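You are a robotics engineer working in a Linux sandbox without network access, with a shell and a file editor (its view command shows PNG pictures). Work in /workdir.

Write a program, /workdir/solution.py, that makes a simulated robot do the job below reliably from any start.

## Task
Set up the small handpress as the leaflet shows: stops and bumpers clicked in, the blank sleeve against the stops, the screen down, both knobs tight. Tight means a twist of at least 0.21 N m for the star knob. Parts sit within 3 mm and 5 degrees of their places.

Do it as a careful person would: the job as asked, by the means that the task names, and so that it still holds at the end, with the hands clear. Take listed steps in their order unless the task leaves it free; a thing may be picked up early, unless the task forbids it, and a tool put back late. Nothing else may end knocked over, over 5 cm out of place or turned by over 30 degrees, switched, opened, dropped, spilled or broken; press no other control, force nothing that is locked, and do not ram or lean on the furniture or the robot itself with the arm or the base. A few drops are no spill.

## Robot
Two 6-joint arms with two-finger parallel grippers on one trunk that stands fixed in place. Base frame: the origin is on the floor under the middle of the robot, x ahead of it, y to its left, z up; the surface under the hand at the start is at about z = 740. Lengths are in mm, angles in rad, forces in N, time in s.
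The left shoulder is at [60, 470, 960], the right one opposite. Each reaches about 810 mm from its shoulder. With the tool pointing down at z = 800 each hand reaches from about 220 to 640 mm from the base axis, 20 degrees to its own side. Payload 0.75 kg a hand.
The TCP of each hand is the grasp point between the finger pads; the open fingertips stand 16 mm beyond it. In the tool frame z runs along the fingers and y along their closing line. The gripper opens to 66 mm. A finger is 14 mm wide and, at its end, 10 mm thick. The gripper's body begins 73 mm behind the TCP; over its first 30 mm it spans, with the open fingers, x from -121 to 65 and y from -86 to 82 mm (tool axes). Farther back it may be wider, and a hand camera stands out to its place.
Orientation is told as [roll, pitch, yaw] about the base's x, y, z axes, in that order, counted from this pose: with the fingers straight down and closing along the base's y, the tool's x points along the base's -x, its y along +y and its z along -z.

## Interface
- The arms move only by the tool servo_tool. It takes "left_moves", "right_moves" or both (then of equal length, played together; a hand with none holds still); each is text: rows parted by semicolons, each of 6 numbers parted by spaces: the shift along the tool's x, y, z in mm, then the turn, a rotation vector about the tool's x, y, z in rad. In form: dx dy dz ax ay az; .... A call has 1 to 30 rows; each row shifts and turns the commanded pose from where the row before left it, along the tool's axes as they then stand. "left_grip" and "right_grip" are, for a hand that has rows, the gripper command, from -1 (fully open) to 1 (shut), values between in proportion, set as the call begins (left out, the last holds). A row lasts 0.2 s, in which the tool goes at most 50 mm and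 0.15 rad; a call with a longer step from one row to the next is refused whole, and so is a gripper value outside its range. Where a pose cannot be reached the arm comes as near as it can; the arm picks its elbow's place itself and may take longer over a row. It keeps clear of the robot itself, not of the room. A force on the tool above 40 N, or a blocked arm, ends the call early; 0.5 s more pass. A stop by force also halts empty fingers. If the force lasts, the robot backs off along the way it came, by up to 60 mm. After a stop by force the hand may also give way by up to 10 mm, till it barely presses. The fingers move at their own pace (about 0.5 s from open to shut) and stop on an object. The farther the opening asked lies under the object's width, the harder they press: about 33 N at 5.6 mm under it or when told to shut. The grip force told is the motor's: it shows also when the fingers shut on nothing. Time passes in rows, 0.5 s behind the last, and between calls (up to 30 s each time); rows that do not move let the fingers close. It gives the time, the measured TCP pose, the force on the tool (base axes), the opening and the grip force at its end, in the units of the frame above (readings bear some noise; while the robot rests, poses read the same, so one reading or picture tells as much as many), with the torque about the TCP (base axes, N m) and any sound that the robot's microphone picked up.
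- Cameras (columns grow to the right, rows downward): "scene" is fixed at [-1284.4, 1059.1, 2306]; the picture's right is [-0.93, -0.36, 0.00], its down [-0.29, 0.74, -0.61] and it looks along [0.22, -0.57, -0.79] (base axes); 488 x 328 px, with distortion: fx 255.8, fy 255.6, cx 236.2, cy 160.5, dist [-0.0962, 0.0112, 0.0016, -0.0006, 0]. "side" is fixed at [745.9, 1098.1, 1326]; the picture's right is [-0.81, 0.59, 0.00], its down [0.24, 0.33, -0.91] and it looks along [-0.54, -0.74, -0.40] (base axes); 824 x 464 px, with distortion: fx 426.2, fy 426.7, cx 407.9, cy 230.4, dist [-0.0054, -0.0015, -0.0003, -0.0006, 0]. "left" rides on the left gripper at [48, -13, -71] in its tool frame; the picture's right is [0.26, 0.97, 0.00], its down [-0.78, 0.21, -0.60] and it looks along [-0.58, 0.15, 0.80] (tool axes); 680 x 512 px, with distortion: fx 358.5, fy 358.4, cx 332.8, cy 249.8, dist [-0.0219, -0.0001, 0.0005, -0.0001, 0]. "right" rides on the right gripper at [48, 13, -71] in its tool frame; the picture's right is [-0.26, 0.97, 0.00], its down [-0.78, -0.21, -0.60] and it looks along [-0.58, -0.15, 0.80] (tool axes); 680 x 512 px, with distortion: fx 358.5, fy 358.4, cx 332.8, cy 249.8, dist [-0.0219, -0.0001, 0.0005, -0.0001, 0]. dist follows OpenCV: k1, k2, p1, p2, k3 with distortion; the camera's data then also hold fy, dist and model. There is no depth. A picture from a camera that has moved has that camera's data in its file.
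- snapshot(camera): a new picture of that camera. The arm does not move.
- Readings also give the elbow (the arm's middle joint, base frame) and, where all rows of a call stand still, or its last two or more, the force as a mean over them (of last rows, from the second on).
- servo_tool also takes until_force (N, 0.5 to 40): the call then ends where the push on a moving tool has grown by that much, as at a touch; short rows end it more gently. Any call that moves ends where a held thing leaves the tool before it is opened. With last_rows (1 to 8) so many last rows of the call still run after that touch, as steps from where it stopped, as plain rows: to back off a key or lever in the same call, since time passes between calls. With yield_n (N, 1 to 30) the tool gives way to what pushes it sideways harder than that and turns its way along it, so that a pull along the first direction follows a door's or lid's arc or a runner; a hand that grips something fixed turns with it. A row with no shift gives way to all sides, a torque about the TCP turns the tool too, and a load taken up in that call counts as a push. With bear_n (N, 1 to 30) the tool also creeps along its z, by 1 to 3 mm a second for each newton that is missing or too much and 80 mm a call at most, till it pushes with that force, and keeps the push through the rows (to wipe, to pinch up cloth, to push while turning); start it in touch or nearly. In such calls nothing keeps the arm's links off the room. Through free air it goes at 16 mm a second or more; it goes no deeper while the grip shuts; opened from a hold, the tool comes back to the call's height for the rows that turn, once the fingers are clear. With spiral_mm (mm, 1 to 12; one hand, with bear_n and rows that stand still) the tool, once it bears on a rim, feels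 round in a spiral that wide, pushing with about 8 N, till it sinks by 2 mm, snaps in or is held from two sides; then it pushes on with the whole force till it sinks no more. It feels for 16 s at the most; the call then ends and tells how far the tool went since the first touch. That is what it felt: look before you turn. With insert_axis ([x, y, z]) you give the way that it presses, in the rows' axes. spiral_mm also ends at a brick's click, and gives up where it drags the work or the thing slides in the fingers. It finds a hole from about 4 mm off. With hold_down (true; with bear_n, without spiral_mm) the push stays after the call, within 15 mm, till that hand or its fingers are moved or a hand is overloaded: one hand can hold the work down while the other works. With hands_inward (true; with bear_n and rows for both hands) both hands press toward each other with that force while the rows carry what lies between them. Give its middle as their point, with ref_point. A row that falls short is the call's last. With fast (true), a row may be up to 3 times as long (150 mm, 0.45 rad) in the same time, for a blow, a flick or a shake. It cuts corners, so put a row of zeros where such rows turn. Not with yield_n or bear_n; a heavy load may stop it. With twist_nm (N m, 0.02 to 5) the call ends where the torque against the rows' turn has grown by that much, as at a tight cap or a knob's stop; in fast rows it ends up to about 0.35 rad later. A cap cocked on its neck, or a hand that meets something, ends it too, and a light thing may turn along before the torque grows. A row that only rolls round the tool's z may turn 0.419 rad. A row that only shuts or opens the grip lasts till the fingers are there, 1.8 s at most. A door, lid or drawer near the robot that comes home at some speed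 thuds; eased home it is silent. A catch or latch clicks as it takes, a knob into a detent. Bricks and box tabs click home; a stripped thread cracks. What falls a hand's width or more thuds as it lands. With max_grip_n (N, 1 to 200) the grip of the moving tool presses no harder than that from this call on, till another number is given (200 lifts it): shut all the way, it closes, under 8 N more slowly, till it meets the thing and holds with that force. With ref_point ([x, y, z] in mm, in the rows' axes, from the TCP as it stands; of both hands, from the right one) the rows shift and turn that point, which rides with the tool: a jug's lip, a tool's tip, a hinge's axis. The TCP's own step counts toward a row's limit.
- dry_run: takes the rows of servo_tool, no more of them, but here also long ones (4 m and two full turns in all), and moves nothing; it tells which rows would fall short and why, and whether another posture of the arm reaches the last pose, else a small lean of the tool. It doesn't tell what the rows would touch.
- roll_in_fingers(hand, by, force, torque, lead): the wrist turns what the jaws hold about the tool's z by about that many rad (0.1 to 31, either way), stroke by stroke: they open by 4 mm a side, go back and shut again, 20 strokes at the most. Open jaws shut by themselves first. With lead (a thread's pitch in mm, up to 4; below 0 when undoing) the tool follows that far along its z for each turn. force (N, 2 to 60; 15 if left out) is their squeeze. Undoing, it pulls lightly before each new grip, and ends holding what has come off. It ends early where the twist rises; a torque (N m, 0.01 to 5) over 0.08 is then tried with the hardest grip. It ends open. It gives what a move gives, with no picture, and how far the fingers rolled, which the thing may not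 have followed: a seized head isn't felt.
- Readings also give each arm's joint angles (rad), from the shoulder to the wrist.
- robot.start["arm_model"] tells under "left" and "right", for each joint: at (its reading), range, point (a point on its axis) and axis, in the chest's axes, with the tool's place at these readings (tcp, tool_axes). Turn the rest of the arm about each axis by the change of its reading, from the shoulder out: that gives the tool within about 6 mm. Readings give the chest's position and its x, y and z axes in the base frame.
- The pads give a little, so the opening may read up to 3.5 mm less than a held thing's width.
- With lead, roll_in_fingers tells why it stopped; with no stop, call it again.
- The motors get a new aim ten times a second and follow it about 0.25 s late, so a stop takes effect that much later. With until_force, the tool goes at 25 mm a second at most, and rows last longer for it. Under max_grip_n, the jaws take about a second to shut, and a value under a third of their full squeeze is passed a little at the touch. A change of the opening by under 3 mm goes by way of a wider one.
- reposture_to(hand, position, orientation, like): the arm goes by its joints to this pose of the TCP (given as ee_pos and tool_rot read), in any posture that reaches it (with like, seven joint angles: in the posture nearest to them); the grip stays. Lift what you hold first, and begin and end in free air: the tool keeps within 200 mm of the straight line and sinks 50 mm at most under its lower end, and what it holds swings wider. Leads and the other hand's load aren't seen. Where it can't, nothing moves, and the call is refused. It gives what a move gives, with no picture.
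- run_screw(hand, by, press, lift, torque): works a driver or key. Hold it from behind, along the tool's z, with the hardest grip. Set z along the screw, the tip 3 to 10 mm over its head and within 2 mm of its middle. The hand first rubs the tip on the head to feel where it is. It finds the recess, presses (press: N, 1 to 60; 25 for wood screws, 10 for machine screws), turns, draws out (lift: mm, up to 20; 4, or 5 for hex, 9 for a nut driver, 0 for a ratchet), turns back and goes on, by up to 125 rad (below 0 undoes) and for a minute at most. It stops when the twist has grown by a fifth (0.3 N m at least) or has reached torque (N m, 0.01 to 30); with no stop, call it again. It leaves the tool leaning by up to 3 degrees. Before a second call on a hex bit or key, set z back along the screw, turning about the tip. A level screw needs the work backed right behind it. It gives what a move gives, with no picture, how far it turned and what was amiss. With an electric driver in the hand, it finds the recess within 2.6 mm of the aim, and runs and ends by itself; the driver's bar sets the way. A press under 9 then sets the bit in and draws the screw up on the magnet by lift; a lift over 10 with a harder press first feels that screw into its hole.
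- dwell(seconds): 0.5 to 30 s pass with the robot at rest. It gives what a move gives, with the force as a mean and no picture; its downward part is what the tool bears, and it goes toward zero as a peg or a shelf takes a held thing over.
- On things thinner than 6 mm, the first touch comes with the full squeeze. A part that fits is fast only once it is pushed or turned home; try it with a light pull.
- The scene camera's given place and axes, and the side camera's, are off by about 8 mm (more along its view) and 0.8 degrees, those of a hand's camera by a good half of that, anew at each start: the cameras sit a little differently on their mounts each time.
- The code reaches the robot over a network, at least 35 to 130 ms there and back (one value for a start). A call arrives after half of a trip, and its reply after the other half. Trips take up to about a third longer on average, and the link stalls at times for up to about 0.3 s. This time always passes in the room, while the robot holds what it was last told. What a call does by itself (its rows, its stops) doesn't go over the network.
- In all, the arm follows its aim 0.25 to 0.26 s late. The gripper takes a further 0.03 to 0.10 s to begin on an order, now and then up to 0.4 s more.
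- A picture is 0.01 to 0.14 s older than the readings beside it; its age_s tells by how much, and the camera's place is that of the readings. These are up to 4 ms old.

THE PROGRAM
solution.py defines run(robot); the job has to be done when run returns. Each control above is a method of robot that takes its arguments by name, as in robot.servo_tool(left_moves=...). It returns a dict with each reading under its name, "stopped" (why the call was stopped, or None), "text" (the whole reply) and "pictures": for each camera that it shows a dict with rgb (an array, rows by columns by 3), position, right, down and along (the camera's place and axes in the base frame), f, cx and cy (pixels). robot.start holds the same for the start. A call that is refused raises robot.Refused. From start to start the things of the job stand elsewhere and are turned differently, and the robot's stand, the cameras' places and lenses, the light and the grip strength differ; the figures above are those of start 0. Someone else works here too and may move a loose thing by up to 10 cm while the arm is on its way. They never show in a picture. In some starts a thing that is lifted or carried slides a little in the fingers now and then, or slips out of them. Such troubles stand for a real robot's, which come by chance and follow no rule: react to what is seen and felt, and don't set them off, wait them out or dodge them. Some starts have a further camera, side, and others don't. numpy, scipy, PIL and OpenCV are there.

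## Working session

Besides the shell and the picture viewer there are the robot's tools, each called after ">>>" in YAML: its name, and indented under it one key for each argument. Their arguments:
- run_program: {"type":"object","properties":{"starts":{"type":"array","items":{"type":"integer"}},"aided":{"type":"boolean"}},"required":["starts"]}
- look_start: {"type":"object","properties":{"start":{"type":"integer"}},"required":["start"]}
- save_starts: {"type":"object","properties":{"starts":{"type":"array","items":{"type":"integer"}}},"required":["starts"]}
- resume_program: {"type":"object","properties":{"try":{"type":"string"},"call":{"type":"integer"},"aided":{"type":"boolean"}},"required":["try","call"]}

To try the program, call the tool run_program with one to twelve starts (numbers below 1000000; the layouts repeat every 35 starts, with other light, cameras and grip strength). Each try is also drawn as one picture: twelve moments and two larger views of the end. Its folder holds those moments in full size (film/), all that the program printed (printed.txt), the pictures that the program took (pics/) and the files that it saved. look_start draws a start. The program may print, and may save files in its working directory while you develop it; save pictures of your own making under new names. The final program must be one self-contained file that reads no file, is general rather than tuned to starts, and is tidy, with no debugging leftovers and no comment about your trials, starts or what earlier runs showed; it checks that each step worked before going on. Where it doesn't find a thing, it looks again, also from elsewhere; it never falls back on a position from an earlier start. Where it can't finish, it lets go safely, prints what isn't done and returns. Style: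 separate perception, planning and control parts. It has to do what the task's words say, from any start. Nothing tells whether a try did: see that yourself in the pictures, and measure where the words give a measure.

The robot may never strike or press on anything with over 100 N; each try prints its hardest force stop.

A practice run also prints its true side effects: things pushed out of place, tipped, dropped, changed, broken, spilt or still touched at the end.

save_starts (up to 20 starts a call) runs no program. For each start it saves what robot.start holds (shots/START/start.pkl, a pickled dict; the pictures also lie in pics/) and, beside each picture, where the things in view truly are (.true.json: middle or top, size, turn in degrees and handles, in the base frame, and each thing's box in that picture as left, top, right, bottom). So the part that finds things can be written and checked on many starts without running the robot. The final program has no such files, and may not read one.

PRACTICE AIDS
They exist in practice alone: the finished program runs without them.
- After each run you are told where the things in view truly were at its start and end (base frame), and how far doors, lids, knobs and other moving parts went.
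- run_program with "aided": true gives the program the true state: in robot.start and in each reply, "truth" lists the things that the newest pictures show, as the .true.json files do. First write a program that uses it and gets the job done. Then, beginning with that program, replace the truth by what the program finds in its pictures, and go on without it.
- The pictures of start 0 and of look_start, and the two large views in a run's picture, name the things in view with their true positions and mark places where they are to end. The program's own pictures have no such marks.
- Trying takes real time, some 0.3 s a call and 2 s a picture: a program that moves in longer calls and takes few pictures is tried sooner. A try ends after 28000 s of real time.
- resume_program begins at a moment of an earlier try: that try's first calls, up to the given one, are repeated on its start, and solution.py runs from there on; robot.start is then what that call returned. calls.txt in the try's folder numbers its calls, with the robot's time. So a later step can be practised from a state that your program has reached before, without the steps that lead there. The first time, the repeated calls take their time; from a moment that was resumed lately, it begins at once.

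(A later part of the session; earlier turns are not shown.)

```bash
cd /workdir; cat src/30_view.py src/31_calib.py src/35_scene.py
```

```text
# ----------------------------------------------------------------------------
# Perception: pictures and edges
# ----------------------------------------------------------------------------

def sample(image, pixels):
    """Interpolated values of an image at an array of pixel positions."""
    flat = pixels.reshape(-1, pixels.shape[-2], 2).astype(np.float32)
    values = cv2.remap(image, flat, None, cv2.INTER_LINEAR, borderMode=cv2.BORDER_REPLICATE)
    return values.reshape(pixels.shape[:-1] + image.shape[2:]).astype(np.float32)


def colour_step(difference, mean):
    """Size of a change of colour, relative to the brightness at which it happens."""
    grey = difference.mean(-1)
    tint = difference - grey[..., None]
    return np.sqrt(grey ** 2 + (tint ** 2).sum(-1)) / (mean.mean(-1) + 25)


class View:
    """A picture of a hand camera, with the pose from which it was taken."""

    def __init__(self, eye, picture, q, opening):
        self.eye, self.q, self.opening = eye, q, opening
        self.rgb = np.ascontiguousarray(picture["rgb"][:, :, :3])
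        self.K = np.array([[picture["f"], 0, picture["cx"] - 0.5],
                           [0, picture.get("fy", picture["f"]), picture["cy"] - 0.5], [0, 0, 1]])
        self.dist = np.asarray(picture.get("dist", np.zeros(5)), float)
        self.pose = eye.tool(q) @ eye.mount
        self.mask = None

    @property
    def origin(self):
        return self.pose[:3, 3]

    @property
    def tool(self):
        return self.pose @ inverse(self.eye.mount)

    def pixels(self, local):
        """Pixels of points given in the camera's frame."""
        depth = np.maximum(local[..., 2], 1.0)
        x, y = local[..., 0] / depth, local[..., 1] / depth
        k1, k2, p1, p2, _ = self.dist
        r2 = np.minimum(x * x + y * y, 3.0)
        radial = 1 + r2 * (k1 + k2 * r2)
        u = x * radial + 2 * p1 * x * y + p2 * (r2 + 2 * x * x)
        v = y * radial + p1 * (r2 + 2 * y * y) + 2 * p2 * x * y
        return np.stack([self.K[0, 0] * u + self.K[0, 2], self.K[1, 1] * v + self.K[1, 2]], -1)

    def project(self, points):
        return self.pixels((points - self.origin) @ self.pose[:3, :3])

    def slopes(self, points):
        """Change of each point's pixel with its place (n x 2 x 3)."""
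        return np.stack([self.project(points + 0.05 * a) - self.project(points - 0.05 * a)
                         for a in (X, Y, Z)], -1) * 10

    def rays(self, pixels):
        flat = cv2.undistortPoints(np.asarray(pixels, float).reshape(-1, 1, 2), self.K, self.dist)[:, 0]
        return unit(np.c_[flat, np.ones(len(flat))] @ self.pose[:3, :3].T)

    def on_plane(self, pixels, z):
        rays = self.rays(pixels)
        return self.origin + rays * ((z - self.origin[2]) / np.minimum(rays[:, 2:], -1e-3))

    def free(self):
        """The pixels that the fingers leave free."""
        if self.mask is None:
            self.mask = np.full(self.rgb.shape[:2], 255, np.uint8)
            to_camera = inverse(self.eye.mount)
            for side, solid in itertools.product((1, -1), FINGER):
                corners = carry(to_camera, (solid.corners + Y * self.opening / 2) * [1, side, 1])
                cuts = [a + (b - a) * (a[2] - 8) / (a[2] - b[2])
                        for a in corners[corners[:, 2] > 8] for b in corners[corners[:, 2] <= 8]]
                hull = cv2.convexHull(self.pixels(np.array([*corners[corners[:, 2] > 8], *cuts])).astype(np.int32))
                cv2.fillConvexPoly(self.mask, hull, 0)
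            self.mask = cv2.erode(self.mask, np.ones((5, 5), np.uint8), borderValue=0,
                                  borderType=cv2.BORDER_CONSTANT)
        return self.mask

    def shows(self, points):
        pixels = np.round(self.project(points)).astype(int)
        height, width = self.rgb.shape[:2]
        u, v = np.clip(pixels[..., 0], 0, width - 1), np.clip(pixels[..., 1], 0, height - 1)
        return (self.free()[v, u] > 0) & ((points - self.origin) @ self.pose[:3, 2] > 20)


class Edges:
    """The edge points of a posed shape that one view shows."""

    def __init__(self, view, shape, T, others=()):
        eye = carry(inverse(T), view.origin)
        points = carry(T, shape.edges[:, 0])
        index = np.flatnonzero(shape.facing(eye) & view.shows(points))
        for other, S in [(shape, T), *others]:
            local, eye = carry(inverse(S), points), carry(inverse(S), view.origin)
            for solid in other.solids:
                if len(index):
                    index = index[~solid.hides(local[index], eye, -0.2 if other is shape else 0.0)]
        self.view, self.index, self.points = view, index, points[index]
        self.pixels = view.project(self.points)
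        slopes = view.slopes(self.points)
        self.along = unit(np.einsum("nij,nj->ni", slopes, shape.edges[index, 1] @ T[:3, :3].T))
        self.across = self.along[:, ::-1] * [1, -1]
        self.slopes = np.einsum("ni,nij->nj", self.across, slopes)

    def contrast(self, reach):
        """Offsets across the edges, and how strong an edge the picture has at each."""
        offsets = np.arange(-reach - 2, reach + 3.0)
        line = self.pixels[:, None] + self.across[:, None] * offsets[:, None]
        left, middle, right = (sample(self.view.rgb, line + k * self.along[:, None]) for k in (-1.5, 0, 1.5))
        mean = (left + middle + right) / 3
        across = colour_step(mean[:, 2:] - mean[:, :-2], mean[:, 1:-1])
        along = colour_step(right - left, mean)[:, 1:-1] / 1.5
        return offsets[1:-1], np.maximum(across - 0.7 * along, 0)

    def search(self, reach):
        """Per point: how many pixels away the likeliest edge lies, and its weight."""
        if not len(self.index):
            return np.zeros(0), np.zeros(0)
        offsets, strength = self.contrast(reach)
        before, at, after = strength[:, :-2], strength[:, 1:-1], strength[:, 2:]
        merit = np.sqrt(at) * (at >= before) * (at >= after) * np.exp(-0.7 * (offsets[1:-1] / reach) ** 2)
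        n, k = np.arange(len(merit)), merit.argmax(1)
        a, b, c = before[n, k], at[n, k], after[n, k]
        found = offsets[k + 1] + np.clip(0.5 * (a - c) / np.minimum(a - 2 * b + c, -1e-6), -0.5, 0.5)
        return found, np.clip((b - 0.02) / 0.08, 0, 1) * (merit[n, k] > 0)

    def support(self):
        """Per point, from 0 to 1: does the picture have an edge right there?"""
        found, weight = self.search(2)
        return weight * np.exp(-0.5 * (found / 0.9) ** 2)

    def rows(self, about):
        """Change of each offset with a twist of the shape about a point."""
        return np.c_[self.slopes, np.cross(self.points - about, self.slopes)]


def robust_solve(rows, found, weight, scale, stiffness, pull):
    """The step x that best meets rows @ x = found and stays near pull, with few false edges heeded."""
    step = np.zeros(rows.shape[1])
    for width in (3 * scale, 1.5 * scale, scale, scale):
        w = weight / (1 + ((rows @ step - found) / width) ** 2) ** 2 / max(1.0, scale) ** 2
        step = np.linalg.solve(rows.T @ (rows * w[:, None]) + stiffness, rows.T @ (w * found) + stiffness @ pull)
    return step


def fit_shape(shape, T, views, slack, others=(), reaches=(6, 4, 2, 2), pinned=(0, 0, 0)):
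    """Move a shape onto its edges; slack is how far it may shift and turn per axis, but not along pinned."""
    start, stiffness = T, np.diag(1 / np.asarray(slack, float) ** 2)
    stiffness[:3, :3] += 50 * np.outer(pinned, pinned)
    for reach in reaches:
        seen = [Edges(view, shape, T, others) for view in views]
        found, weight = np.concatenate([edges.search(reach) for edges in seen], 1)
        rows = np.concatenate([edges.rows(T[:3, 3]) for edges in seen])
        T = nudged(T, robust_solve(rows, found, weight, 0.4 * reach, stiffness, twist_between(T, start)))
    return T


def agreement(shape, T, views, others=()):
    """The share of a shape's edges that the views confirm, and how many points tell so."""
    support = np.concatenate([Edges(view, shape, T, others).support() for view in views])
    return support.sum() / (len(support) + 8), len(support)


# ----------------------------------------------------------------------------
# Perception: where the hands and their cameras truly are
# ----------------------------------------------------------------------------

def camera_pose(picture):
    axes = Rotation.from_matrix(np.c_[picture["right"], picture["down"], picture["along"]]).as_matrix()
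    return pose(picture["position"], axes)


class Eye:
    """An arm as it truly is: the offsets of its joints and the seat of its camera."""

    def __init__(self, chain, picture, q):
        self.chain = chain
        self.offsets = np.zeros(6)
        self.mount = inverse(chain.forward(q)) @ camera_pose(picture)
        self.mount_prior = self.mount

    def tool(self, q):
        return self.chain.forward(q + self.offsets)

    def seat(self, views):
        """Find the camera's place from the open fingers, which stand still in its pictures."""
        view = views[0]
        grey = np.sort([cv2.cvtColor(v.rgb, cv2.COLOR_RGB2GRAY) for v in views], 0)[-2:].mean(0)
        bright = np.log(grey.astype(np.float32) + 15)
        line = np.concatenate([np.linspace(a, b, n + 2)[1:-1] for a, b, n in
                               zip(FINGER_LINE, FINGER_LINE[1:], (20, 5, 16))])
        ahead = np.repeat(unit(np.diff(FINGER_LINE, axis=0)), (20, 5, 16), 0)
        points = np.concatenate([(line + Y * view.opening / 2) * [1, s, 1] for s in (1, -1)])
        tangents = np.concatenate([ahead * [s, 1, s] for s in (1, -1)])
        R, origin = self.mount[:3, :3], self.mount[:3, 3]

        def pixels(shift):
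            return view.pixels((points - origin - shift) @ R)

        outward = unit(pixels(-0.1 * tangents) - pixels(0 * Z))[:, ::-1] * [1, -1]
        best = np.zeros(3)
        for step, width, span in ((1.5, 7, 9), (0.5, 3, 4), (0.15, 1.5, 4), (0.05, 1.2, 3)):
            grid = best + step * (np.indices([2 * span + 1] * 3).reshape(3, -1).T - span) @ R.T
            places = pixels(grid[:, None])
            soft = cv2.GaussianBlur(bright if step > 0.2 else grey.astype(np.float32) / 100, (0, 0), width / 2)
            rise = sample(soft, places + width * outward / 2) - sample(soft, places - width * outward / 2)
            best = grid[rise.mean(1).argmax()]
        self.mount = self.mount_prior = shifted(self.mount, best)
        for v in views:
            v.pose, v.mask = self.tool(v.q) @ self.mount, None


def find_tracks(views, height):
    """Spots of texture that show in several views: rough places, and (view, spot, u, v) rows."""
    sift, clahe = cv2.SIFT_create(1500, contrastThreshold=0.012), cv2.createCLAHE(2, (4, 4))
    features = []
    for view in views:
        keys, codes = sift.detectAndCompute(clahe.apply(cv2.cvtColor(view.rgb, cv2.COLOR_RGB2GRAY)),
                                            cv2.erode(view.free(), np.ones((11, 11), np.uint8)))
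        if not keys:
            raise Failure("a camera shows nothing")
        pixels = np.array([key.pt for key in keys]) - 0.25
        places = view.on_plane(pixels, height)
        near = np.linalg.norm(places - view.origin, axis=1) < 560
        local = view.rays(pixels) @ view.pose[:3, :3]
        features.append((pixels[near], np.sqrt(codes / codes.sum(1, keepdims=True))[near],
                         places[near].astype(np.float32), (local[:, :2] / local[:, 2:])[near]))
    parent = {}

    def root(item):
        while parent.setdefault(item, item) != item:
            item = parent[item]
        return item

    for (i, a), (j, b) in itertools.combinations(enumerate(features), 2):
        close = np.maximum(*(np.abs(a[2][:, None, k] - b[2][:, k]) for k in (0, 1))) < 80
        ours, theirs = np.flatnonzero(close.any(1)), np.flatnonzero(close.any(0))
        if min(len(ours), len(theirs)) < 40:
            continue
        alike = (a[1][ours] @ b[1][theirs].T) * close[np.ix_(ours, theirs)]
        match, mutual, n = alike.argmax(1), alike.argmax(0), np.arange(len(ours))
        best = alike[n, match]
        alike[n, match] = 0
        good = (1 - best < 0.65 * np.minimum(1 - alike.max(1), 0.25)) & (mutual[match] == n)
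        ours, theirs = ours[good], theirs[match[good]]
        if len(ours) < 12:
            continue
        _, fits = cv2.findEssentialMat(a[3][ours], b[3][theirs], np.eye(3), cv2.RANSAC, 0.99, 0.003, 150)
        if fits is not None and fits.sum() >= 10:
            for k, m in zip(ours[fits[:, 0] > 0], theirs[fits[:, 0] > 0]):
                parent[root((i, k))] = root((j, m))
    tracks = {}
    for item in list(parent):
        tracks.setdefault(root(item), []).append(item)
    tracks = [t for t in tracks.values() if len(t) >= 3 and len({i for i, _ in t}) == len(t)]
    if len(tracks) < 60:
        raise Failure("the pictures share too little to find the arms' true poses")
    places = np.array([np.mean([features[i][2][k] for i, k in t], 0) for t in tracks], float)
    return places, np.array([[i, n, *features[i][0][k]] for n, t in enumerate(tracks) for i, k in t])


class Bundle:
    """Joint offsets, camera seats, views and texture spots, adjusted together."""

    SCATTER = np.array([0.6] * 3 + [0.002] * 3)     # of a view about what the joints tell
    OFFSETS = np.array([0.02, 0.012, 0.015, 0.05, 0.05, 0.05])
    SEAT = np.array([0.4] * 3 + [0.006] * 3)

    def __init__(self, views, height):
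        self.views = list(views)
        self.eyes = list(dict.fromkeys(view.eye for view in views))
        self.spots, self.sightings = find_tracks(views, height)
        self.error = np.inf

    def adjust(self, scales, shape=None, T=None, others=()):
        """Returns the refined pose T of a level shape, if one is given."""
        for scale in scales:
            eyes_at = 6 * len(self.views)
            shape_at = eyes_at + 12 * len(self.eyes)
            spots_at = shape_at + 6
            blocks = []     # rows, their columns, and what they should come to

            def add(rows, columns, target):
                blocks.append((rows, np.broadcast_to(columns, rows.shape), target))

            errors = []
            for i, view in enumerate(self.views):
                own, eye = 6 * i + np.arange(6), view.eye
                sightings = self.sightings[self.sightings[:, 0] == i]
                index = sightings[:, 1].astype(int)
                points = self.spots[index]
                miss, slopes = sightings[:, 2:] - view.project(points), view.slopes(points)
                errors.append(np.linalg.norm(miss, axis=1))
                weight = 2 / np.sqrt(1 + (errors[-1] / scale) ** 2)
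                columns = np.c_[np.tile(own, (len(index), 1)), spots_at + 3 * index[:, None] + np.arange(3)]
                for k in (0, 1):
                    rows = np.c_[-slopes[:, k], -np.cross(points - view.origin, slopes[:, k]), slopes[:, k]]
                    add(rows * weight[:, None], columns, miss[:, k] * weight)
                if shape is not None:
                    edges = Edges(view, shape, T, others)
                    found, weight = edges.search(max(2, round(2 * scale)))
                    weight = np.sqrt(weight) / (1 + (found / (1.5 * scale)) ** 2)
                    add(np.c_[-edges.rows(view.origin), edges.rows(T[:3, 3])] * weight[:, None],
                        np.r_[own, shape_at + np.arange(6)], found * weight)
                tool = eye.tool(view.q)
                told, R = tool @ eye.mount, tool[:3, :3]
                seat = np.block([[R, np.cross(R.T, told[:3, 3] - carry(tool, FINGERTIP)).T], [0 * R, R]])
                rows = np.c_[np.eye(6), -eye.chain.jacobian(view.q + eye.offsets, told[:3, 3]), -seat]
                add(rows / self.SCATTER[:, None], np.r_[own, eyes_at + 12 * self.eyes.index(eye) + np.arange(12)],
                    twist_between(view.pose, told) / self.SCATTER)
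            for i, eye in enumerate(self.eyes):
                back = eye.mount_prior @ inverse(eye.mount)
                slack = np.r_[self.OFFSETS, self.SEAT]
                add(1 / slack[:, None], eyes_at + 12 * i + np.arange(12)[:, None],
                    np.r_[-eye.offsets, carry(back, FINGERTIP) - FINGERTIP, rotvec(back)] / slack)
            damping = np.r_[[0.01] * 3, 1e5, 1e5, 1, np.full(self.spots.size, 0.01)]
            add(damping[:, None], shape_at + np.arange(len(damping))[:, None], 0 * damping)
            widths = np.concatenate([np.full(len(rows), rows.shape[1]) for rows, _, _ in blocks])
            A = sparse.csr_matrix((np.concatenate([b[0].ravel() for b in blocks]),
                                   np.concatenate([b[1].ravel() for b in blocks]), np.r_[0, widths.cumsum()]))
            step = spsolve((A.T @ A).tocsc(), A.T @ np.concatenate([b[2] for b in blocks]),
                           permc_spec="MMD_AT_PLUS_A")
            for i, view in enumerate(self.views):
                view.pose = nudged(view.pose, step[6 * i:6 * i + 6])
            for i, eye in enumerate(self.eyes):
                offsets, shift, turn = np.split(step[eyes_at + 12 * i:][:12], [6, 9])
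                eye.offsets = eye.offsets + offsets
                eye.mount = shifted(turned(eye.mount, turn, FINGERTIP), shift)
            if shape is not None:
                T = nudged(T, step[shape_at:spots_at])
            self.spots = self.spots + step[spots_at:].reshape(-1, 3)
            self.error = np.median(np.concatenate(errors))
        return T


# ----------------------------------------------------------------------------
# Perception: the things on the table
# ----------------------------------------------------------------------------

def fit_in_hand(kind, G, view, rough):
    """The pose of a held thing in the tool's frame, starting from G, and how well the hand's picture confirms it."""
    own = copy.copy(view)
    own.pose = view.eye.mount
    pivot = 0.05 if kind.fold else 0.01
    slack = (2, 2, 2, 0.1, 0.1, 0.2) if rough else (2, 0.3, 2, 0.01, pivot, 0.02)
    best = fit_shape(kind.shape, G, [own], slack, (), (10, 6, 4, 2, 2), unit(FINGERTIP - own.origin))
    score = agreement(kind.shape, best, [own])[0]
    if score > 0.55 and gap(best, G) < 1.5:
        return best, score
    down, slipped = -view.tool[2, :3] * [1, 0, 1], []
    for angle, way, aside in itertools.product((0, -0.15, 0.15, -0.35, 0.35, -0.6, 0.6), (-3, 0, 3, 7), (0, -4, 4)):
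        start = shifted(turned(G, angle * Y, FINGERTIP - 4 * Z), way * down + aside * np.cross(down, Y))
        T = fit_shape(kind.shape, start, [own], (2, 0.3, 2, 0.01, 0.1, 0.02), (), (8, 4, 2))
        slipped.append((agreement(kind.shape, T, [own])[0] - 0.08 - 0.08 * abs(angle) - 0.004 * gap(T, G), T))
    merit, T = max(slipped, key=lambda pair: pair[0])
    return (T, merit + 0.08) if merit > score else (best, score)


class Scene:
    """What is known of the things on the table."""

    def __init__(self):
        self.things = []
        self.bed = None

    def all(self, kind):
        return [thing for thing in self.things if thing.kind is kind]

    def loose(self, kind):
        return [thing for thing in self.all(kind) if thing.seat is None]

    def others(self, thing):
        """The shapes that may hide a thing."""
        return [(other.shape, other.pose) for other in self.things
                if other is not thing and gap(other.pose, thing.pose) < 320]

    def refit(self, thing, views, slack, reaches=(10, 6, 4, 2, 2)):
        """Move a thing onto its edges in some views. Returns how well it then agrees with them."""
        others = self.others(thing)
        thing.pose = fit_shape(thing.shape, thing.pose, views, slack, others, reaches)
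        return agreement(thing.shape, thing.pose, views, others)[0]

    def refit_resting(self, thing, views):
        """Refit a thing that can only have slid or turned on what it lies on."""
        smooth = thing.kind in (STOP, BUMPER) and abs(thing.pose[2, 2]) > 0.98
        return self.refit(thing, views, (3, 3, 0.15, 0.003, 0.003, 0.001 if smooth else 0.06))

    def move_bed(self, T):
        self.bed.pose = T
        for thing in self.things:
            if thing.seat is not None:
                thing.pose = T @ thing.seat

    def refit_bed(self, views, slack=2.5):
        """Find the bed anew in some views, since it slides rather easily; not if they show too little of it."""
        bed, before = self.bed, self.bed.pose
        bed.pose = level(*bed.place[:2], self.bed_height, yaw_of(bed.pose))
        reaches = (24, 16, 10, 6, 4, 2, 2) if slack > 4 else (8, 5, 3, 2)
        score = self.refit(bed, views, (slack, slack, 0.7, 0.002, 0.002, slack / 150), reaches)
        log("  bed", twist_between(before, bed.pose) * [1, 1, 1, 57, 57, 57], "%.2f" % score)
        self.move_bed(bed.pose if score > 0.4 else before)
        return score

    def find_stud(self, near, views):
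        """The foot of the free part of a stud as the views show it, going by the jaw that sits on it."""
        jaw = min(self.all(JAW), key=lambda thing: gap(thing.pose, near))
        others = [pair for pair in self.others(jaw) if pair[0] is not BED.shape]
        fits = [fit_shape(JAW_ON_STUD, shifted(jaw.pose, (x, y, 0)), views, (3, 3, 0.05, 0.005, 0.005, 0.06), others,
                          (10, 6, 4, 2, 2)) for x, y in ((0, 0), *circle(3.5, count=6))]
        score, T = max(((agreement(JAW_ON_STUD, T, views, others)[0], T) for T in fits), key=lambda pair: pair[0])
        log("   stud", twist_between(jaw.pose, T) * [1, 1, 1, 57, 57, 57], "%.2f" % score)
        return carry(T, 8 * Z)

    def settle(self, thing, seat):
        """Note a thing as fitted to the bed."""
        thing.seat, thing.pose = seat, self.bed.pose @ seat
```

```bash
cd /workdir; cat src/40_planning.py
```

```text
# ----------------------------------------------------------------------------
# Planning: room for the hands
# ----------------------------------------------------------------------------

def skin(solid, step):
    """Points along the lines between the corners of a solid."""
    points = np.concatenate([np.linspace(a, b, int(np.linalg.norm(b - a) / step) + 2)
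                             for a, b in itertools.combinations(solid.corners, 2)])
    points = points[solid.distance(points) > -0.1]
    kept = list(solid.corners)
    for point in points:
        if np.linalg.norm(kept - point, axis=1).min() > 0.7 * step:
            kept.append(point)
    return np.array(kept)


TIP_SKIN = skin(FINGER[0], 5)
FINGER_SKIN = np.concatenate([TIP_SKIN, skin(FINGER[1], 12), skin(FINGER[2], 22)])
BODY_SKIN = np.concatenate([skin(solid, step) for solid, step in zip(BODY, (20, 20, 15, 45))])


def finger_points(opening, points=FINGER_SKIN):
    """Points on both fingers, in the tool's frame."""
    return np.concatenate([(points + Y * opening / 2) * [1, side, 1] for side in (1, -1)])


def body_points(arm):
    return BODY_SKIN * [1, -arm.side, 1]


def hand_points(arm, opening):
    return np.r_[body_points(arm), finger_points(opening)]


def hand_gap(A, B):
    """How far two open hands stay from each other, with the wide berth that the robot gives them."""
    points = np.r_[BODY_SKIN[::3], finger_points(FULL_OPENING)[::6],
                   list(itertools.product((-121, -30, 65), (-86, 0, 86), (-73, -103)))]
    return cKDTree(carry(A, points)).query(carry(B, points))[0].min()


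def carry_each(poses, points):
    """Points carried by each of several poses."""
    poses = poses.astype(np.float32)
    return (poses[:, :3, :3] @ points.T.astype(np.float32) + poses[:, :3, 3:]).swapaxes(1, 2)


class Ground:
    """A map of the heights of all that stands on the table, in cells of a millimetre."""

    CORNER, SIZE = np.array([120, -800]), (780, 1600)
    MARGINS = (0, 1, 2, 4, 7, 12)

    def __init__(self, things):
        heights = np.full(self.SIZE, TABLE, np.float32)
        for thing in things:
            for solid in thing.shape.solids:
                corners = carry(thing.pose, solid.corners)[:, :2] - self.CORNER
                low = np.clip(np.floor(corners.min(0)).astype(int), 0, self.SIZE)
                high = np.clip(np.ceil(corners.max(0)).astype(int) + 1, 0, self.SIZE)
                window = heights[low[0]:high[0], low[1]:high[1]]
                normals = solid.normals @ thing.pose[:3, :3].T
                cells = np.moveaxis(np.indices(window.shape), 0, -1) + low + self.CORNER
                left = solid.limits + normals @ thing.place - cells @ normals[:, :2].T
                up = normals[:, 2] > -1e-6
                top = (left[..., up] / np.maximum(normals[up, 2], 1e-6)).min(-1)
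                bottom = (left[..., ~up] / normals[~up, 2]).max(-1)
                window[...] = np.where(top >= bottom, np.maximum(window, top), window)
        self.maps = [cv2.dilate(heights, np.ones((2 * m + 1, 2 * m + 1), np.uint8)).ravel() for m in self.MARGINS]

    def cells(self, points):
        row, column = ((points[..., k] + (0.5 - int(self.CORNER[k]))).astype(np.int32) for k in (0, 1))
        return row * self.SIZE[1] + column

    def heights(self, points, margin=0):
        return self.maps[self.MARGINS.index(margin)].take(self.cells(points), mode="clip")

    def headrooms(self, points, margins):
        """How high sets of points stay over everything within each of some margins around them."""
        cells, z = self.cells(points), np.ascontiguousarray(points[..., 2])
        return [(z - self.maps[self.MARGINS.index(m)].take(cells, mode="clip")).min(-1) for m in margins]

    def headroom(self, points, margin=0):
        return self.headrooms(points, [margin])[0]


def strain(arm, tools):
    """How awkward poses are for an arm; infinite where it cannot reach them or rise from them."""
    q, allowed = arm.reach(tools)
    allowed = allowed & arm.reach(pose(20 * Z) @ tools)[1]
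    q = np.moveaxis(q, -1, 0)
    cost = (0.2 / (q[2] - 0.45)) ** 2 + (0.25 / q[4]) ** 2 + (q[3] / 2.2) ** 4 + (q[5] / 2.8) ** 4
    return np.where(allowed, cost, np.inf)


def body_crowding(arm, tools, ground):
    """How tight poses are for a hand's body; infinite where it would touch something."""
    room = ground.headroom(carry_each(tools, body_points(arm)), 4)
    return np.where(room > 2, 4 / np.maximum(room, 2), np.inf)


def finger_crowding(tools, points, openings, ground):
    """How high fingers at several poses and openings stay over the ground, and over what is near them."""
    spread = (tools[:, :3, 1] * openings[:, None] / 2).astype(np.float32)[:, None]
    return np.minimum(*(ground.headrooms(carry_each(tools, points * [1, side, 1]) + side * spread, (0, 1, 2, 4, 7))
                        for side in (1, -1)))


# ----------------------------------------------------------------------------
# Planning: grasps
# ----------------------------------------------------------------------------

PAD = np.array([[2.7 + u * (5 + 0.33 * up), 0, 17.1 + 0.5 * u - up]
                for up in np.arange(0, 24, 0.5) for u in np.linspace(-1, 1, 11)])
OVER = pose(R=rot(X * np.pi))


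class Grasp:
    """A pose of the tool in a thing's frame, with the width between the pads there."""

    def __init__(self, spot, heading, tilt, width, tip, cost=0.0, below=False, rough=False):
        """The pads close on a spot, across the heading; their tips reach down to z = tip.

        From below, the hand comes from the thing's underside and tip is the height that they reach up to.
        A rough grasp does not lie flat on the thing's faces, and only serves to bring it to a stage.
        """
        axes, side = tool_axes(heading, tilt), OVER if below else np.eye(4)
        spot, tip = carry(side, spot), -tip if below else tip
        pad = PAD @ axes.T
        lift = tip - pad[:, 2].min()
        touch = pad[pad[:, 2] + lift < max(2 * spot[2] - tip, tip + 3)].mean(0)
        self.tool = side @ pose(np.r_[spot[:2] - touch[:2], lift], axes)
        self.width, self.tilt, self.below, self.rough = width, tilt, below, rough
        self.cost = cost + 0.6 * tilt ** 2

    def on_twin(self, T):
        """This grasp on a twin of the thing, whose pose in the thing's frame is T."""
        grasp = copy.copy(self)
        grasp.tool = T @ self.tool
        return grasp

    def as_held(self, T):
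        """This grasp as it has come out, with the thing at T in the tool's frame; small errors are passed over."""
        held, error = copy.copy(self), T @ self.tool
        if np.linalg.norm(carry(error, FINGERTIP) - FINGERTIP) > 4 or np.linalg.norm(rotvec(error)) > 0.07:
            held.tool = inverse(T)
        held.cost = 0.0
        return held


@functools.cache
def grasps_for(kind):
    """The ways to hold a thing; those that its symmetry adds are left out."""
    tilts, slight = np.arange(-35, 61, 5) * DEG, np.arange(-20, 41, 10) * DEG
    half, quarter = np.pi, np.pi / 2
    if kind is PLATEN:
        return [Grasp((0, 0, 5), 0, tilt, 50, 2) for tilt in tilts]
    if kind is SLEEVE:
        return [Grasp((0, 0, 1), 0, tilt, 44, -2 - abs(tilt)) for tilt in tilts]
    if kind in (STOP, BUMPER):
        head, stem = (22, 7.8) if kind is STOP else (20, 9.6)
        return ([Grasp((0, 0, 1.5), 0, tilt, head, tip, cost) for tilt in tilts for tip, cost in ((-2, 0), (0, 0.7))]
                + [Grasp((0, 0, -5), 0, tilt, stem, -2.5, below=True) for tilt in slight])
    if kind is SCREEN:
        return [Grasp((0, y, 12), heading, tilt, 22, 4) for y in (-69, 69) for heading in (0, half) for tilt in tilts]
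    if kind is JAW:
        return ([Grasp((x, 0, 4.5), heading, tilt, 42, 1.2, abs(x - 3) / 15)
                 for x in (-6, 3, 11) for heading in (0, half) for tilt in tilts]
                + [Grasp((3.1, 0, 4.5), heading, tilt, 36.3, 1.5, 0.3)
                   for heading in (quarter, -quarter) for tilt in tilts]
                + [Grasp((3.1, 0, 4.5), heading + askew, tilt, (width + 12 * abs(np.sin(askew))) / np.cos(askew), 1.5,
                         2 + 10 * abs(askew), rough=True)
                   for heading, width in ((0, 42), (half, 42), (quarter, 36.3), (-quarter, 36.3))
                   for askew in np.array([-24, -12, 12, 24]) * DEG for tilt in tilts[1::2]]
                + [Grasp((3, 0, 3.5), heading, tilt, 42, 6.5, below=True) for heading in (0, half) for tilt in slight])
    if kind is KNOB:
        return ([Grasp((0, 0, 17), 0, tilt, 31.5, 10) for tilt in tilts]
                + [Grasp((0, 0, 4), 0, tilt, 15, 7, below=True) for tilt in slight])
    if kind is TRAY:
        return ([Grasp((28, y, 6), heading, tilt, 20, 2.5, abs(y) / 100)
                 for y in (-35, 0, 30, 55) for heading in (quarter, -quarter) for tilt in tilts[::2]]
                + [Grasp((x, 104, 8), heading, tilt, 16, 3, 2)
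                   for x in (-110, -50, 10, 70) for heading in (0, half) for tilt in tilts[::2]])
    return [Grasp((x, 0, 62), 0, tilt, 18, 52, abs(x) / 40) for x in (-25, 0, 25) for tilt in tilts]


class Hold:
    """An arm's grasp on a thing in a given pose, how wide the fingers open there, and how far it can turn."""

    def __init__(self, arm, grasp, T, opening, arc=0.0):
        self.arm, self.grasp, self.pose, self.opening, self.arc = arm, grasp, T, opening, arc

    @property
    def tool(self):
        return self.pose @ self.grasp.tool


class Access:
    """What it costs each arm to take or leave a thing with each grasp, at the best of some poses."""

    SPARES = ((2.5, 2.5), (4, 1.3), (6.5, 0.6), (10, 0.2), (15, 0.0))   # room beside each pad, and its price
    NEARNESS = np.array([3.0, 1.0, 0.5, 0.15])      # the price of passing within 1, 2, 4 and 7 mm of something

    def __init__(self, arms, grasps, poses, ground, drop=0.0):
        """With drop, the thing may be let go that much above the poses."""
        self.arms, self.grasps, self.poses = arms, grasps, np.array(poses)
        tools = self.poses @ np.array([grasp.tool for grasp in grasps])[:, None]
        costs = np.full((len(arms), *tools.shape[:2]), np.inf)
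        self.openings = np.zeros(tools.shape[:2])
        g, k = np.nonzero((np.abs(tools[..., 2, 1]) < 0.36) & (tools[..., 2, 2] < -0.3))
        strains = np.array([strain(arm, tools[g, k]) for arm in arms])
        usable = np.isfinite(strains).any(0)
        g, k, strains = g[usable], k[usable], strains[:, usable]
        tools, widths = tools[g, k], np.array([grasp.width for grasp in grasps])[g]
        slopes, shut = np.abs(tools[:, 2, 1]), finger_crowding(tools, TIP_SKIN, widths, ground)
        fingers, rises, index = np.full(len(g), np.inf), np.zeros(len(g)), np.flatnonzero(shut[0] > 0.6 - drop)
        for spare, price in self.SPARES:
            opening = np.minimum(widths[index] + 2 * spare, FULL_OPENING)
            room = np.minimum(shut[:, index], finger_crowding(tools[index], FINGER_SKIN, opening, ground))
            rise = np.maximum(0.6 - room[0], 0.0)
            cost = price + self.NEARNESS @ (room[1:] + rise < 0) + 0.1 * rise + 2 * slopes[index]
            better = (rise <= drop) & (spare > 1 + 8 * slopes[index]) & (cost < fingers[index])
            chosen = index[better]
            fingers[chosen], rises[chosen] = cost[better], rise[better]
            self.openings[g[chosen], k[chosen]] = opening[better]
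            index = index[rise <= drop]
        tools[:, 2, 3] += rises
        for a, arm in enumerate(arms):
            index = np.flatnonzero(np.isfinite(strains[a] + fingers))
            costs[a, g[index], k[index]] = strains[a, index] + fingers[index] + body_crowding(arm, tools[index], ground)
        self.table, self.costs, self.best = costs, costs.min(2), costs.argmin(2)
        self.arcs = np.zeros(self.costs.shape)

    def for_turning(self, enough, least=0.6):
        """With poses that go round once: prefer wide clockwise arcs, and begin at their start."""
        count = len(self.poses)
        step, best = 2 * np.pi / count, np.full(self.costs.shape, np.inf)
        worst = self.table
        for length in range(1, int(enough / step) + 1):
            worst = np.maximum(worst, np.roll(self.table, length, 2))
            starts = 0.4 * worst + 0.8 * self.table + 2.5 * (enough - length * step)
            better = (starts.min(2) < best) & (length * step > least)
            best[better], self.best[better] = starts.min(2)[better], starts.argmin(2)[better]
            self.arcs[better] = length * step
        self.costs = best
        return self

    def hold(self, a, g):
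        k = self.best[a, g]
        return Hold(self.arms[a], self.grasps[g], self.poses[k], self.openings[g, k], self.arcs[a, g])

    def cheapest(self):
        """The best hold of all, if there is any."""
        costs = self.costs + [grasp.cost for grasp in self.grasps]
        return self.hold(*np.unravel_index(costs.argmin(), costs.shape)) if np.isfinite(costs.min()) else None


class InHand(Access):
    """The access to a thing that an arm holds already, with the last of the grasps."""

    def __init__(self, arms, grasps, arm):
        self.arms, self.grasps = arms, grasps
        self.costs = np.full((len(arms), len(grasps)), np.inf)
        self.costs[arms.index(arm), -1] = 0.0

    def hold(self, a, g):
        return None


class Leg:
    """One carry: the hold that takes a thing and the one that leaves it, at a stage or at its seat."""

    def __init__(self, cost, take=None, leave=None, staged=False):
        self.cost, self.take, self.leave, self.staged = cost, take, leave, staged


def cheapest_leg(grasps, takes, leaves, weight=1.0):
    """The best way from one access to another, in one hand or handed from below to the other hand."""
    own = np.array([grasp.cost for grasp in grasps])
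    costs = takes.costs + weight * leaves.costs + own
    best = np.unravel_index(costs.argmin(), costs.shape)
    if np.isfinite(costs[best]):
        return Leg(costs[best], takes.hold(*best), leaves.hold(*best))
    below, tilts = np.array([(grasp.below, grasp.tilt) for grasp in grasps]).T
    across = np.array([grasp.width for grasp in grasps]) < 40
    gives = np.where(below > 0, takes.costs + 3 * own, np.inf)
    gets = np.where((below == 0) & across & (np.abs(tilts) < 0.62), weight * leaves.costs + 3 * own, np.inf)[::-1]
    giver = (gives.min(1) + gets.min(1)).argmin()
    cost = gives[giver].min() + gets[giver].min() + 3
    if not np.isfinite(cost):
        return Leg(np.inf)
    return Leg(cost, takes.hold(giver, gives[giver].argmin()), leaves.hold(1 - giver, gets[giver].argmin()))


def stages_for(kind, bed, ground):
    """The free places on the press where a thing can be put down to be grasped anew, each with its twins."""
    quarter = np.pi / 2
    if kind is PLATEN:
        spots = [level(-15, 92, 0), level(-15, -40, 0), level(*SLOT, 12)]
    elif kind is SLEEVE:
        spots = [level(*SLOT, 12)]
    elif kind in (STOP, BUMPER):
        spots = [level(x, y, STEM) for x, y in ((-105, -38), (-60, -38), (45, -45), (-150, -90), (-115, 98), (-55, 92))]
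    elif kind is KNOB:
        spots = ([SCREEN_SEAT @ level(x, y, 20) for x, y in ((-149, 0), (-149, -60), (-149, 60), (-60, -69), (-60, 69))]
                 + [level(x, -90, 0) for x in (-150, 50)])
    elif kind is JAW:
        spots = [SCREEN_SEAT @ level(x, y, 20, yaw) @ pose((-14, 0, 0)) for x, y, yaw in (
            (-138, 0, 0), (-138, 38, 0), (-138, -38, 0), (-160, 0, 2 * quarter), (128, 0, 2 * quarter),
            *[(x, side * y, turn * side * quarter) for x in (-95, 20) for side in (1, -1)
              for y, turn in ((58, -1), (80, 1))])]
    else:
        spots = []
    return [kind.twins(bed @ spot) for spot in spots
            if ground.headroom(carry(bed @ spot, kind.shape.edges[:, 0]), 1) > -2.5]


def plan_leg(arms, thing, bed, seat, ground, detour):
    """The first leg of the best way for a thing to its seat, straight or by way of one or two stages."""
    kind, holders = thing.kind, [arm for arm in arms if arm.held is thing]
    grasps = grasps_for(kind) + [arm.style.as_held(arm.grasp) for arm in holders]
    takes = InHand(arms, grasps, *holders) if holders else Access(arms, grasps, kind.twins(thing.pose), ground, 1.0)
    if not np.isfinite(takes.costs.min()):
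        return Leg(np.inf)
    if kind is KNOB:
        leaves = Access(arms, grasps, kind.twins(bed @ seat, 48), ground).for_turning(1.1)
    else:
        leaves = Access(arms, grasps, kind.twins(bed @ seat), ground, kind.drop)
    leaves.costs[:, [grasp.rough for grasp in grasps]] = np.inf
    best = cheapest_leg(grasps, takes, leaves, 1.5)
    if best.cost <= takes.costs.min() + 1.5 * leaves.costs.min() + detour + 1:
        return best
    stages = [Access(arms, grasps, stage, ground, 1.5) for stage in stages_for(kind, bed, ground)]
    last = [cheapest_leg(grasps, stage, leaves, 1.5).cost for stage in stages]
    for stage, onward in zip(stages, last):
        onward = min(onward, *(cheapest_leg(grasps, stage, other).cost + detour + cost
                               for other, cost in zip(stages, last)))
        leg = cheapest_leg(grasps, takes, stage)
        if leg.cost + detour + onward < best.cost:
            best = Leg(leg.cost + detour + onward, leg.take, leg.leave, True)
    return best


def plan_meeting(giver, taker, kind, grasp):
    """A pose in the air for the thing that one hand holds from below, and its twin for the other hand's grasp."""
    along = rot(-X * taker.side * np.pi / 2)
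    poses = np.array([pose((x, y, 1000), rot(Z * swing) @ rot(X * rise) @ along @ rot(Z * roll))
                      for x, y in ((380, 0), (430, 0), (340, 0)) for swing in (0, 0.35, -0.35)
                      for rise in (0, 0.35, -0.35) for roll in np.arange(12) * np.pi / 6])
    gives = inverse(giver.grasp)
    twins = [twin for twin in kind.twins(np.eye(4)) if abs((twin @ grasp.tool)[:3, 1] @ gives[:3, 1]) < 0.3]
    if not twins:
        raise Failure(f"the {kind.name} cannot be handed over")
    costs = np.array([strain(giver, poses @ gives) + strain(taker, poses @ twin @ grasp.tool)
                      + 3 * (1 + gives[:3, 2] @ (twin @ grasp.tool)[:3, 2]) for twin in twins])
    t, k = np.unravel_index(costs.argmin(), costs.shape)
    if not np.isfinite(costs[t, k]):
        raise Failure("the hands cannot meet")
    return poses[k], twins[t]


def plan_hook(arms, bed, ground):
    """An arm and a pose for its shut fingers in the bed's notch, from which they can pull the bed nearer."""
    toward = -np.sign(bed[0, 0])
    spot, best = carry(bed, (NOTCH[0] + 9 * toward, NOTCH[1], -5)), (np.inf, None, None)
    for arm in arms:
        heading = np.arctan2(*(spot - arm.chain.shoulder)[1::-1])
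        tilts = np.arange(0, 45, 5) * DEG
        tools = np.array([pose(spot, tool_axes(heading, tilt)) @ pose(-FINGERTIP) for tilt in tilts])
        costs = strain(arm, tools) + body_crowding(arm, tools, ground) + tilts ** 2
        if costs.min() < best[0]:
            best = costs.min(), arm, tools[costs.argmin()]
    return best[1:]


def plan_touch(arms, spot, ground):
    """An arm and a pose in which its shut fingertips rest on a spot."""
    best = np.inf, None, None
    for arm in arms:
        heading = np.arctan2(*(spot - arm.chain.shoulder)[1::-1])
        tilts = np.arange(0, 60, 5) * DEG
        tools = np.array([pose((*spot[:2], 0), tool_axes(heading, tilt)) @ pose(-FINGERTIP) for tilt in tilts])
        tools[:, 2, 3] += spot[2] - carry_each(tools, finger_points(0))[..., 2].min(1)
        costs = strain(arm, tools) + body_crowding(arm, tools, ground) + 2 * tilts ** 2
        costs[ground.headroom(carry_each(tools, finger_points(0)), 2) < -1.5] = np.inf
        if costs.min() < best[0]:
            best = costs.min(), arm, tools[costs.argmin()]
    if best[1] is None:
        raise Failure("no hand can press there")
    return best[1:]


def plan_view(arm, spot, distance, elevation, swing, ground, other):
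    """A free pose of the tool from which its camera looks at a spot about as asked; None if there is none."""
    heading = np.arctan2(*(spot - arm.chain.shoulder)[1::-1]) + swing
    changes = np.array(list(itertools.product((0, 30, 60, 100, 150, 220), (0, -0.2, 0.2, -0.4, -0.6), (0, -0.4, 0.4))))
    cameras = [pose(spot, tool_axes(heading + aside, 54 * DEG - elevation - higher) @ arm.eye.mount[:3, :3])
               @ pose(-(distance + farther) * Z) for farther, higher, aside in changes]
    tools = np.array(cameras) @ inverse(arm.eye.mount)
    costs = 0.3 * strain(arm, tools) + np.abs(changes) @ (0.01, 2, 1)
    costs[ground.headroom(carry_each(tools, hand_points(arm, FULL_OPENING)[::3]), 12) < 25] = np.inf
    for k in np.argsort(costs)[:np.isfinite(costs).sum()]:
        if min(hand_gap(tools[k], other), hand_gap(tools[k], shifted(other, -40 * Z))) > 25:
            return tools[k]
    return None
```

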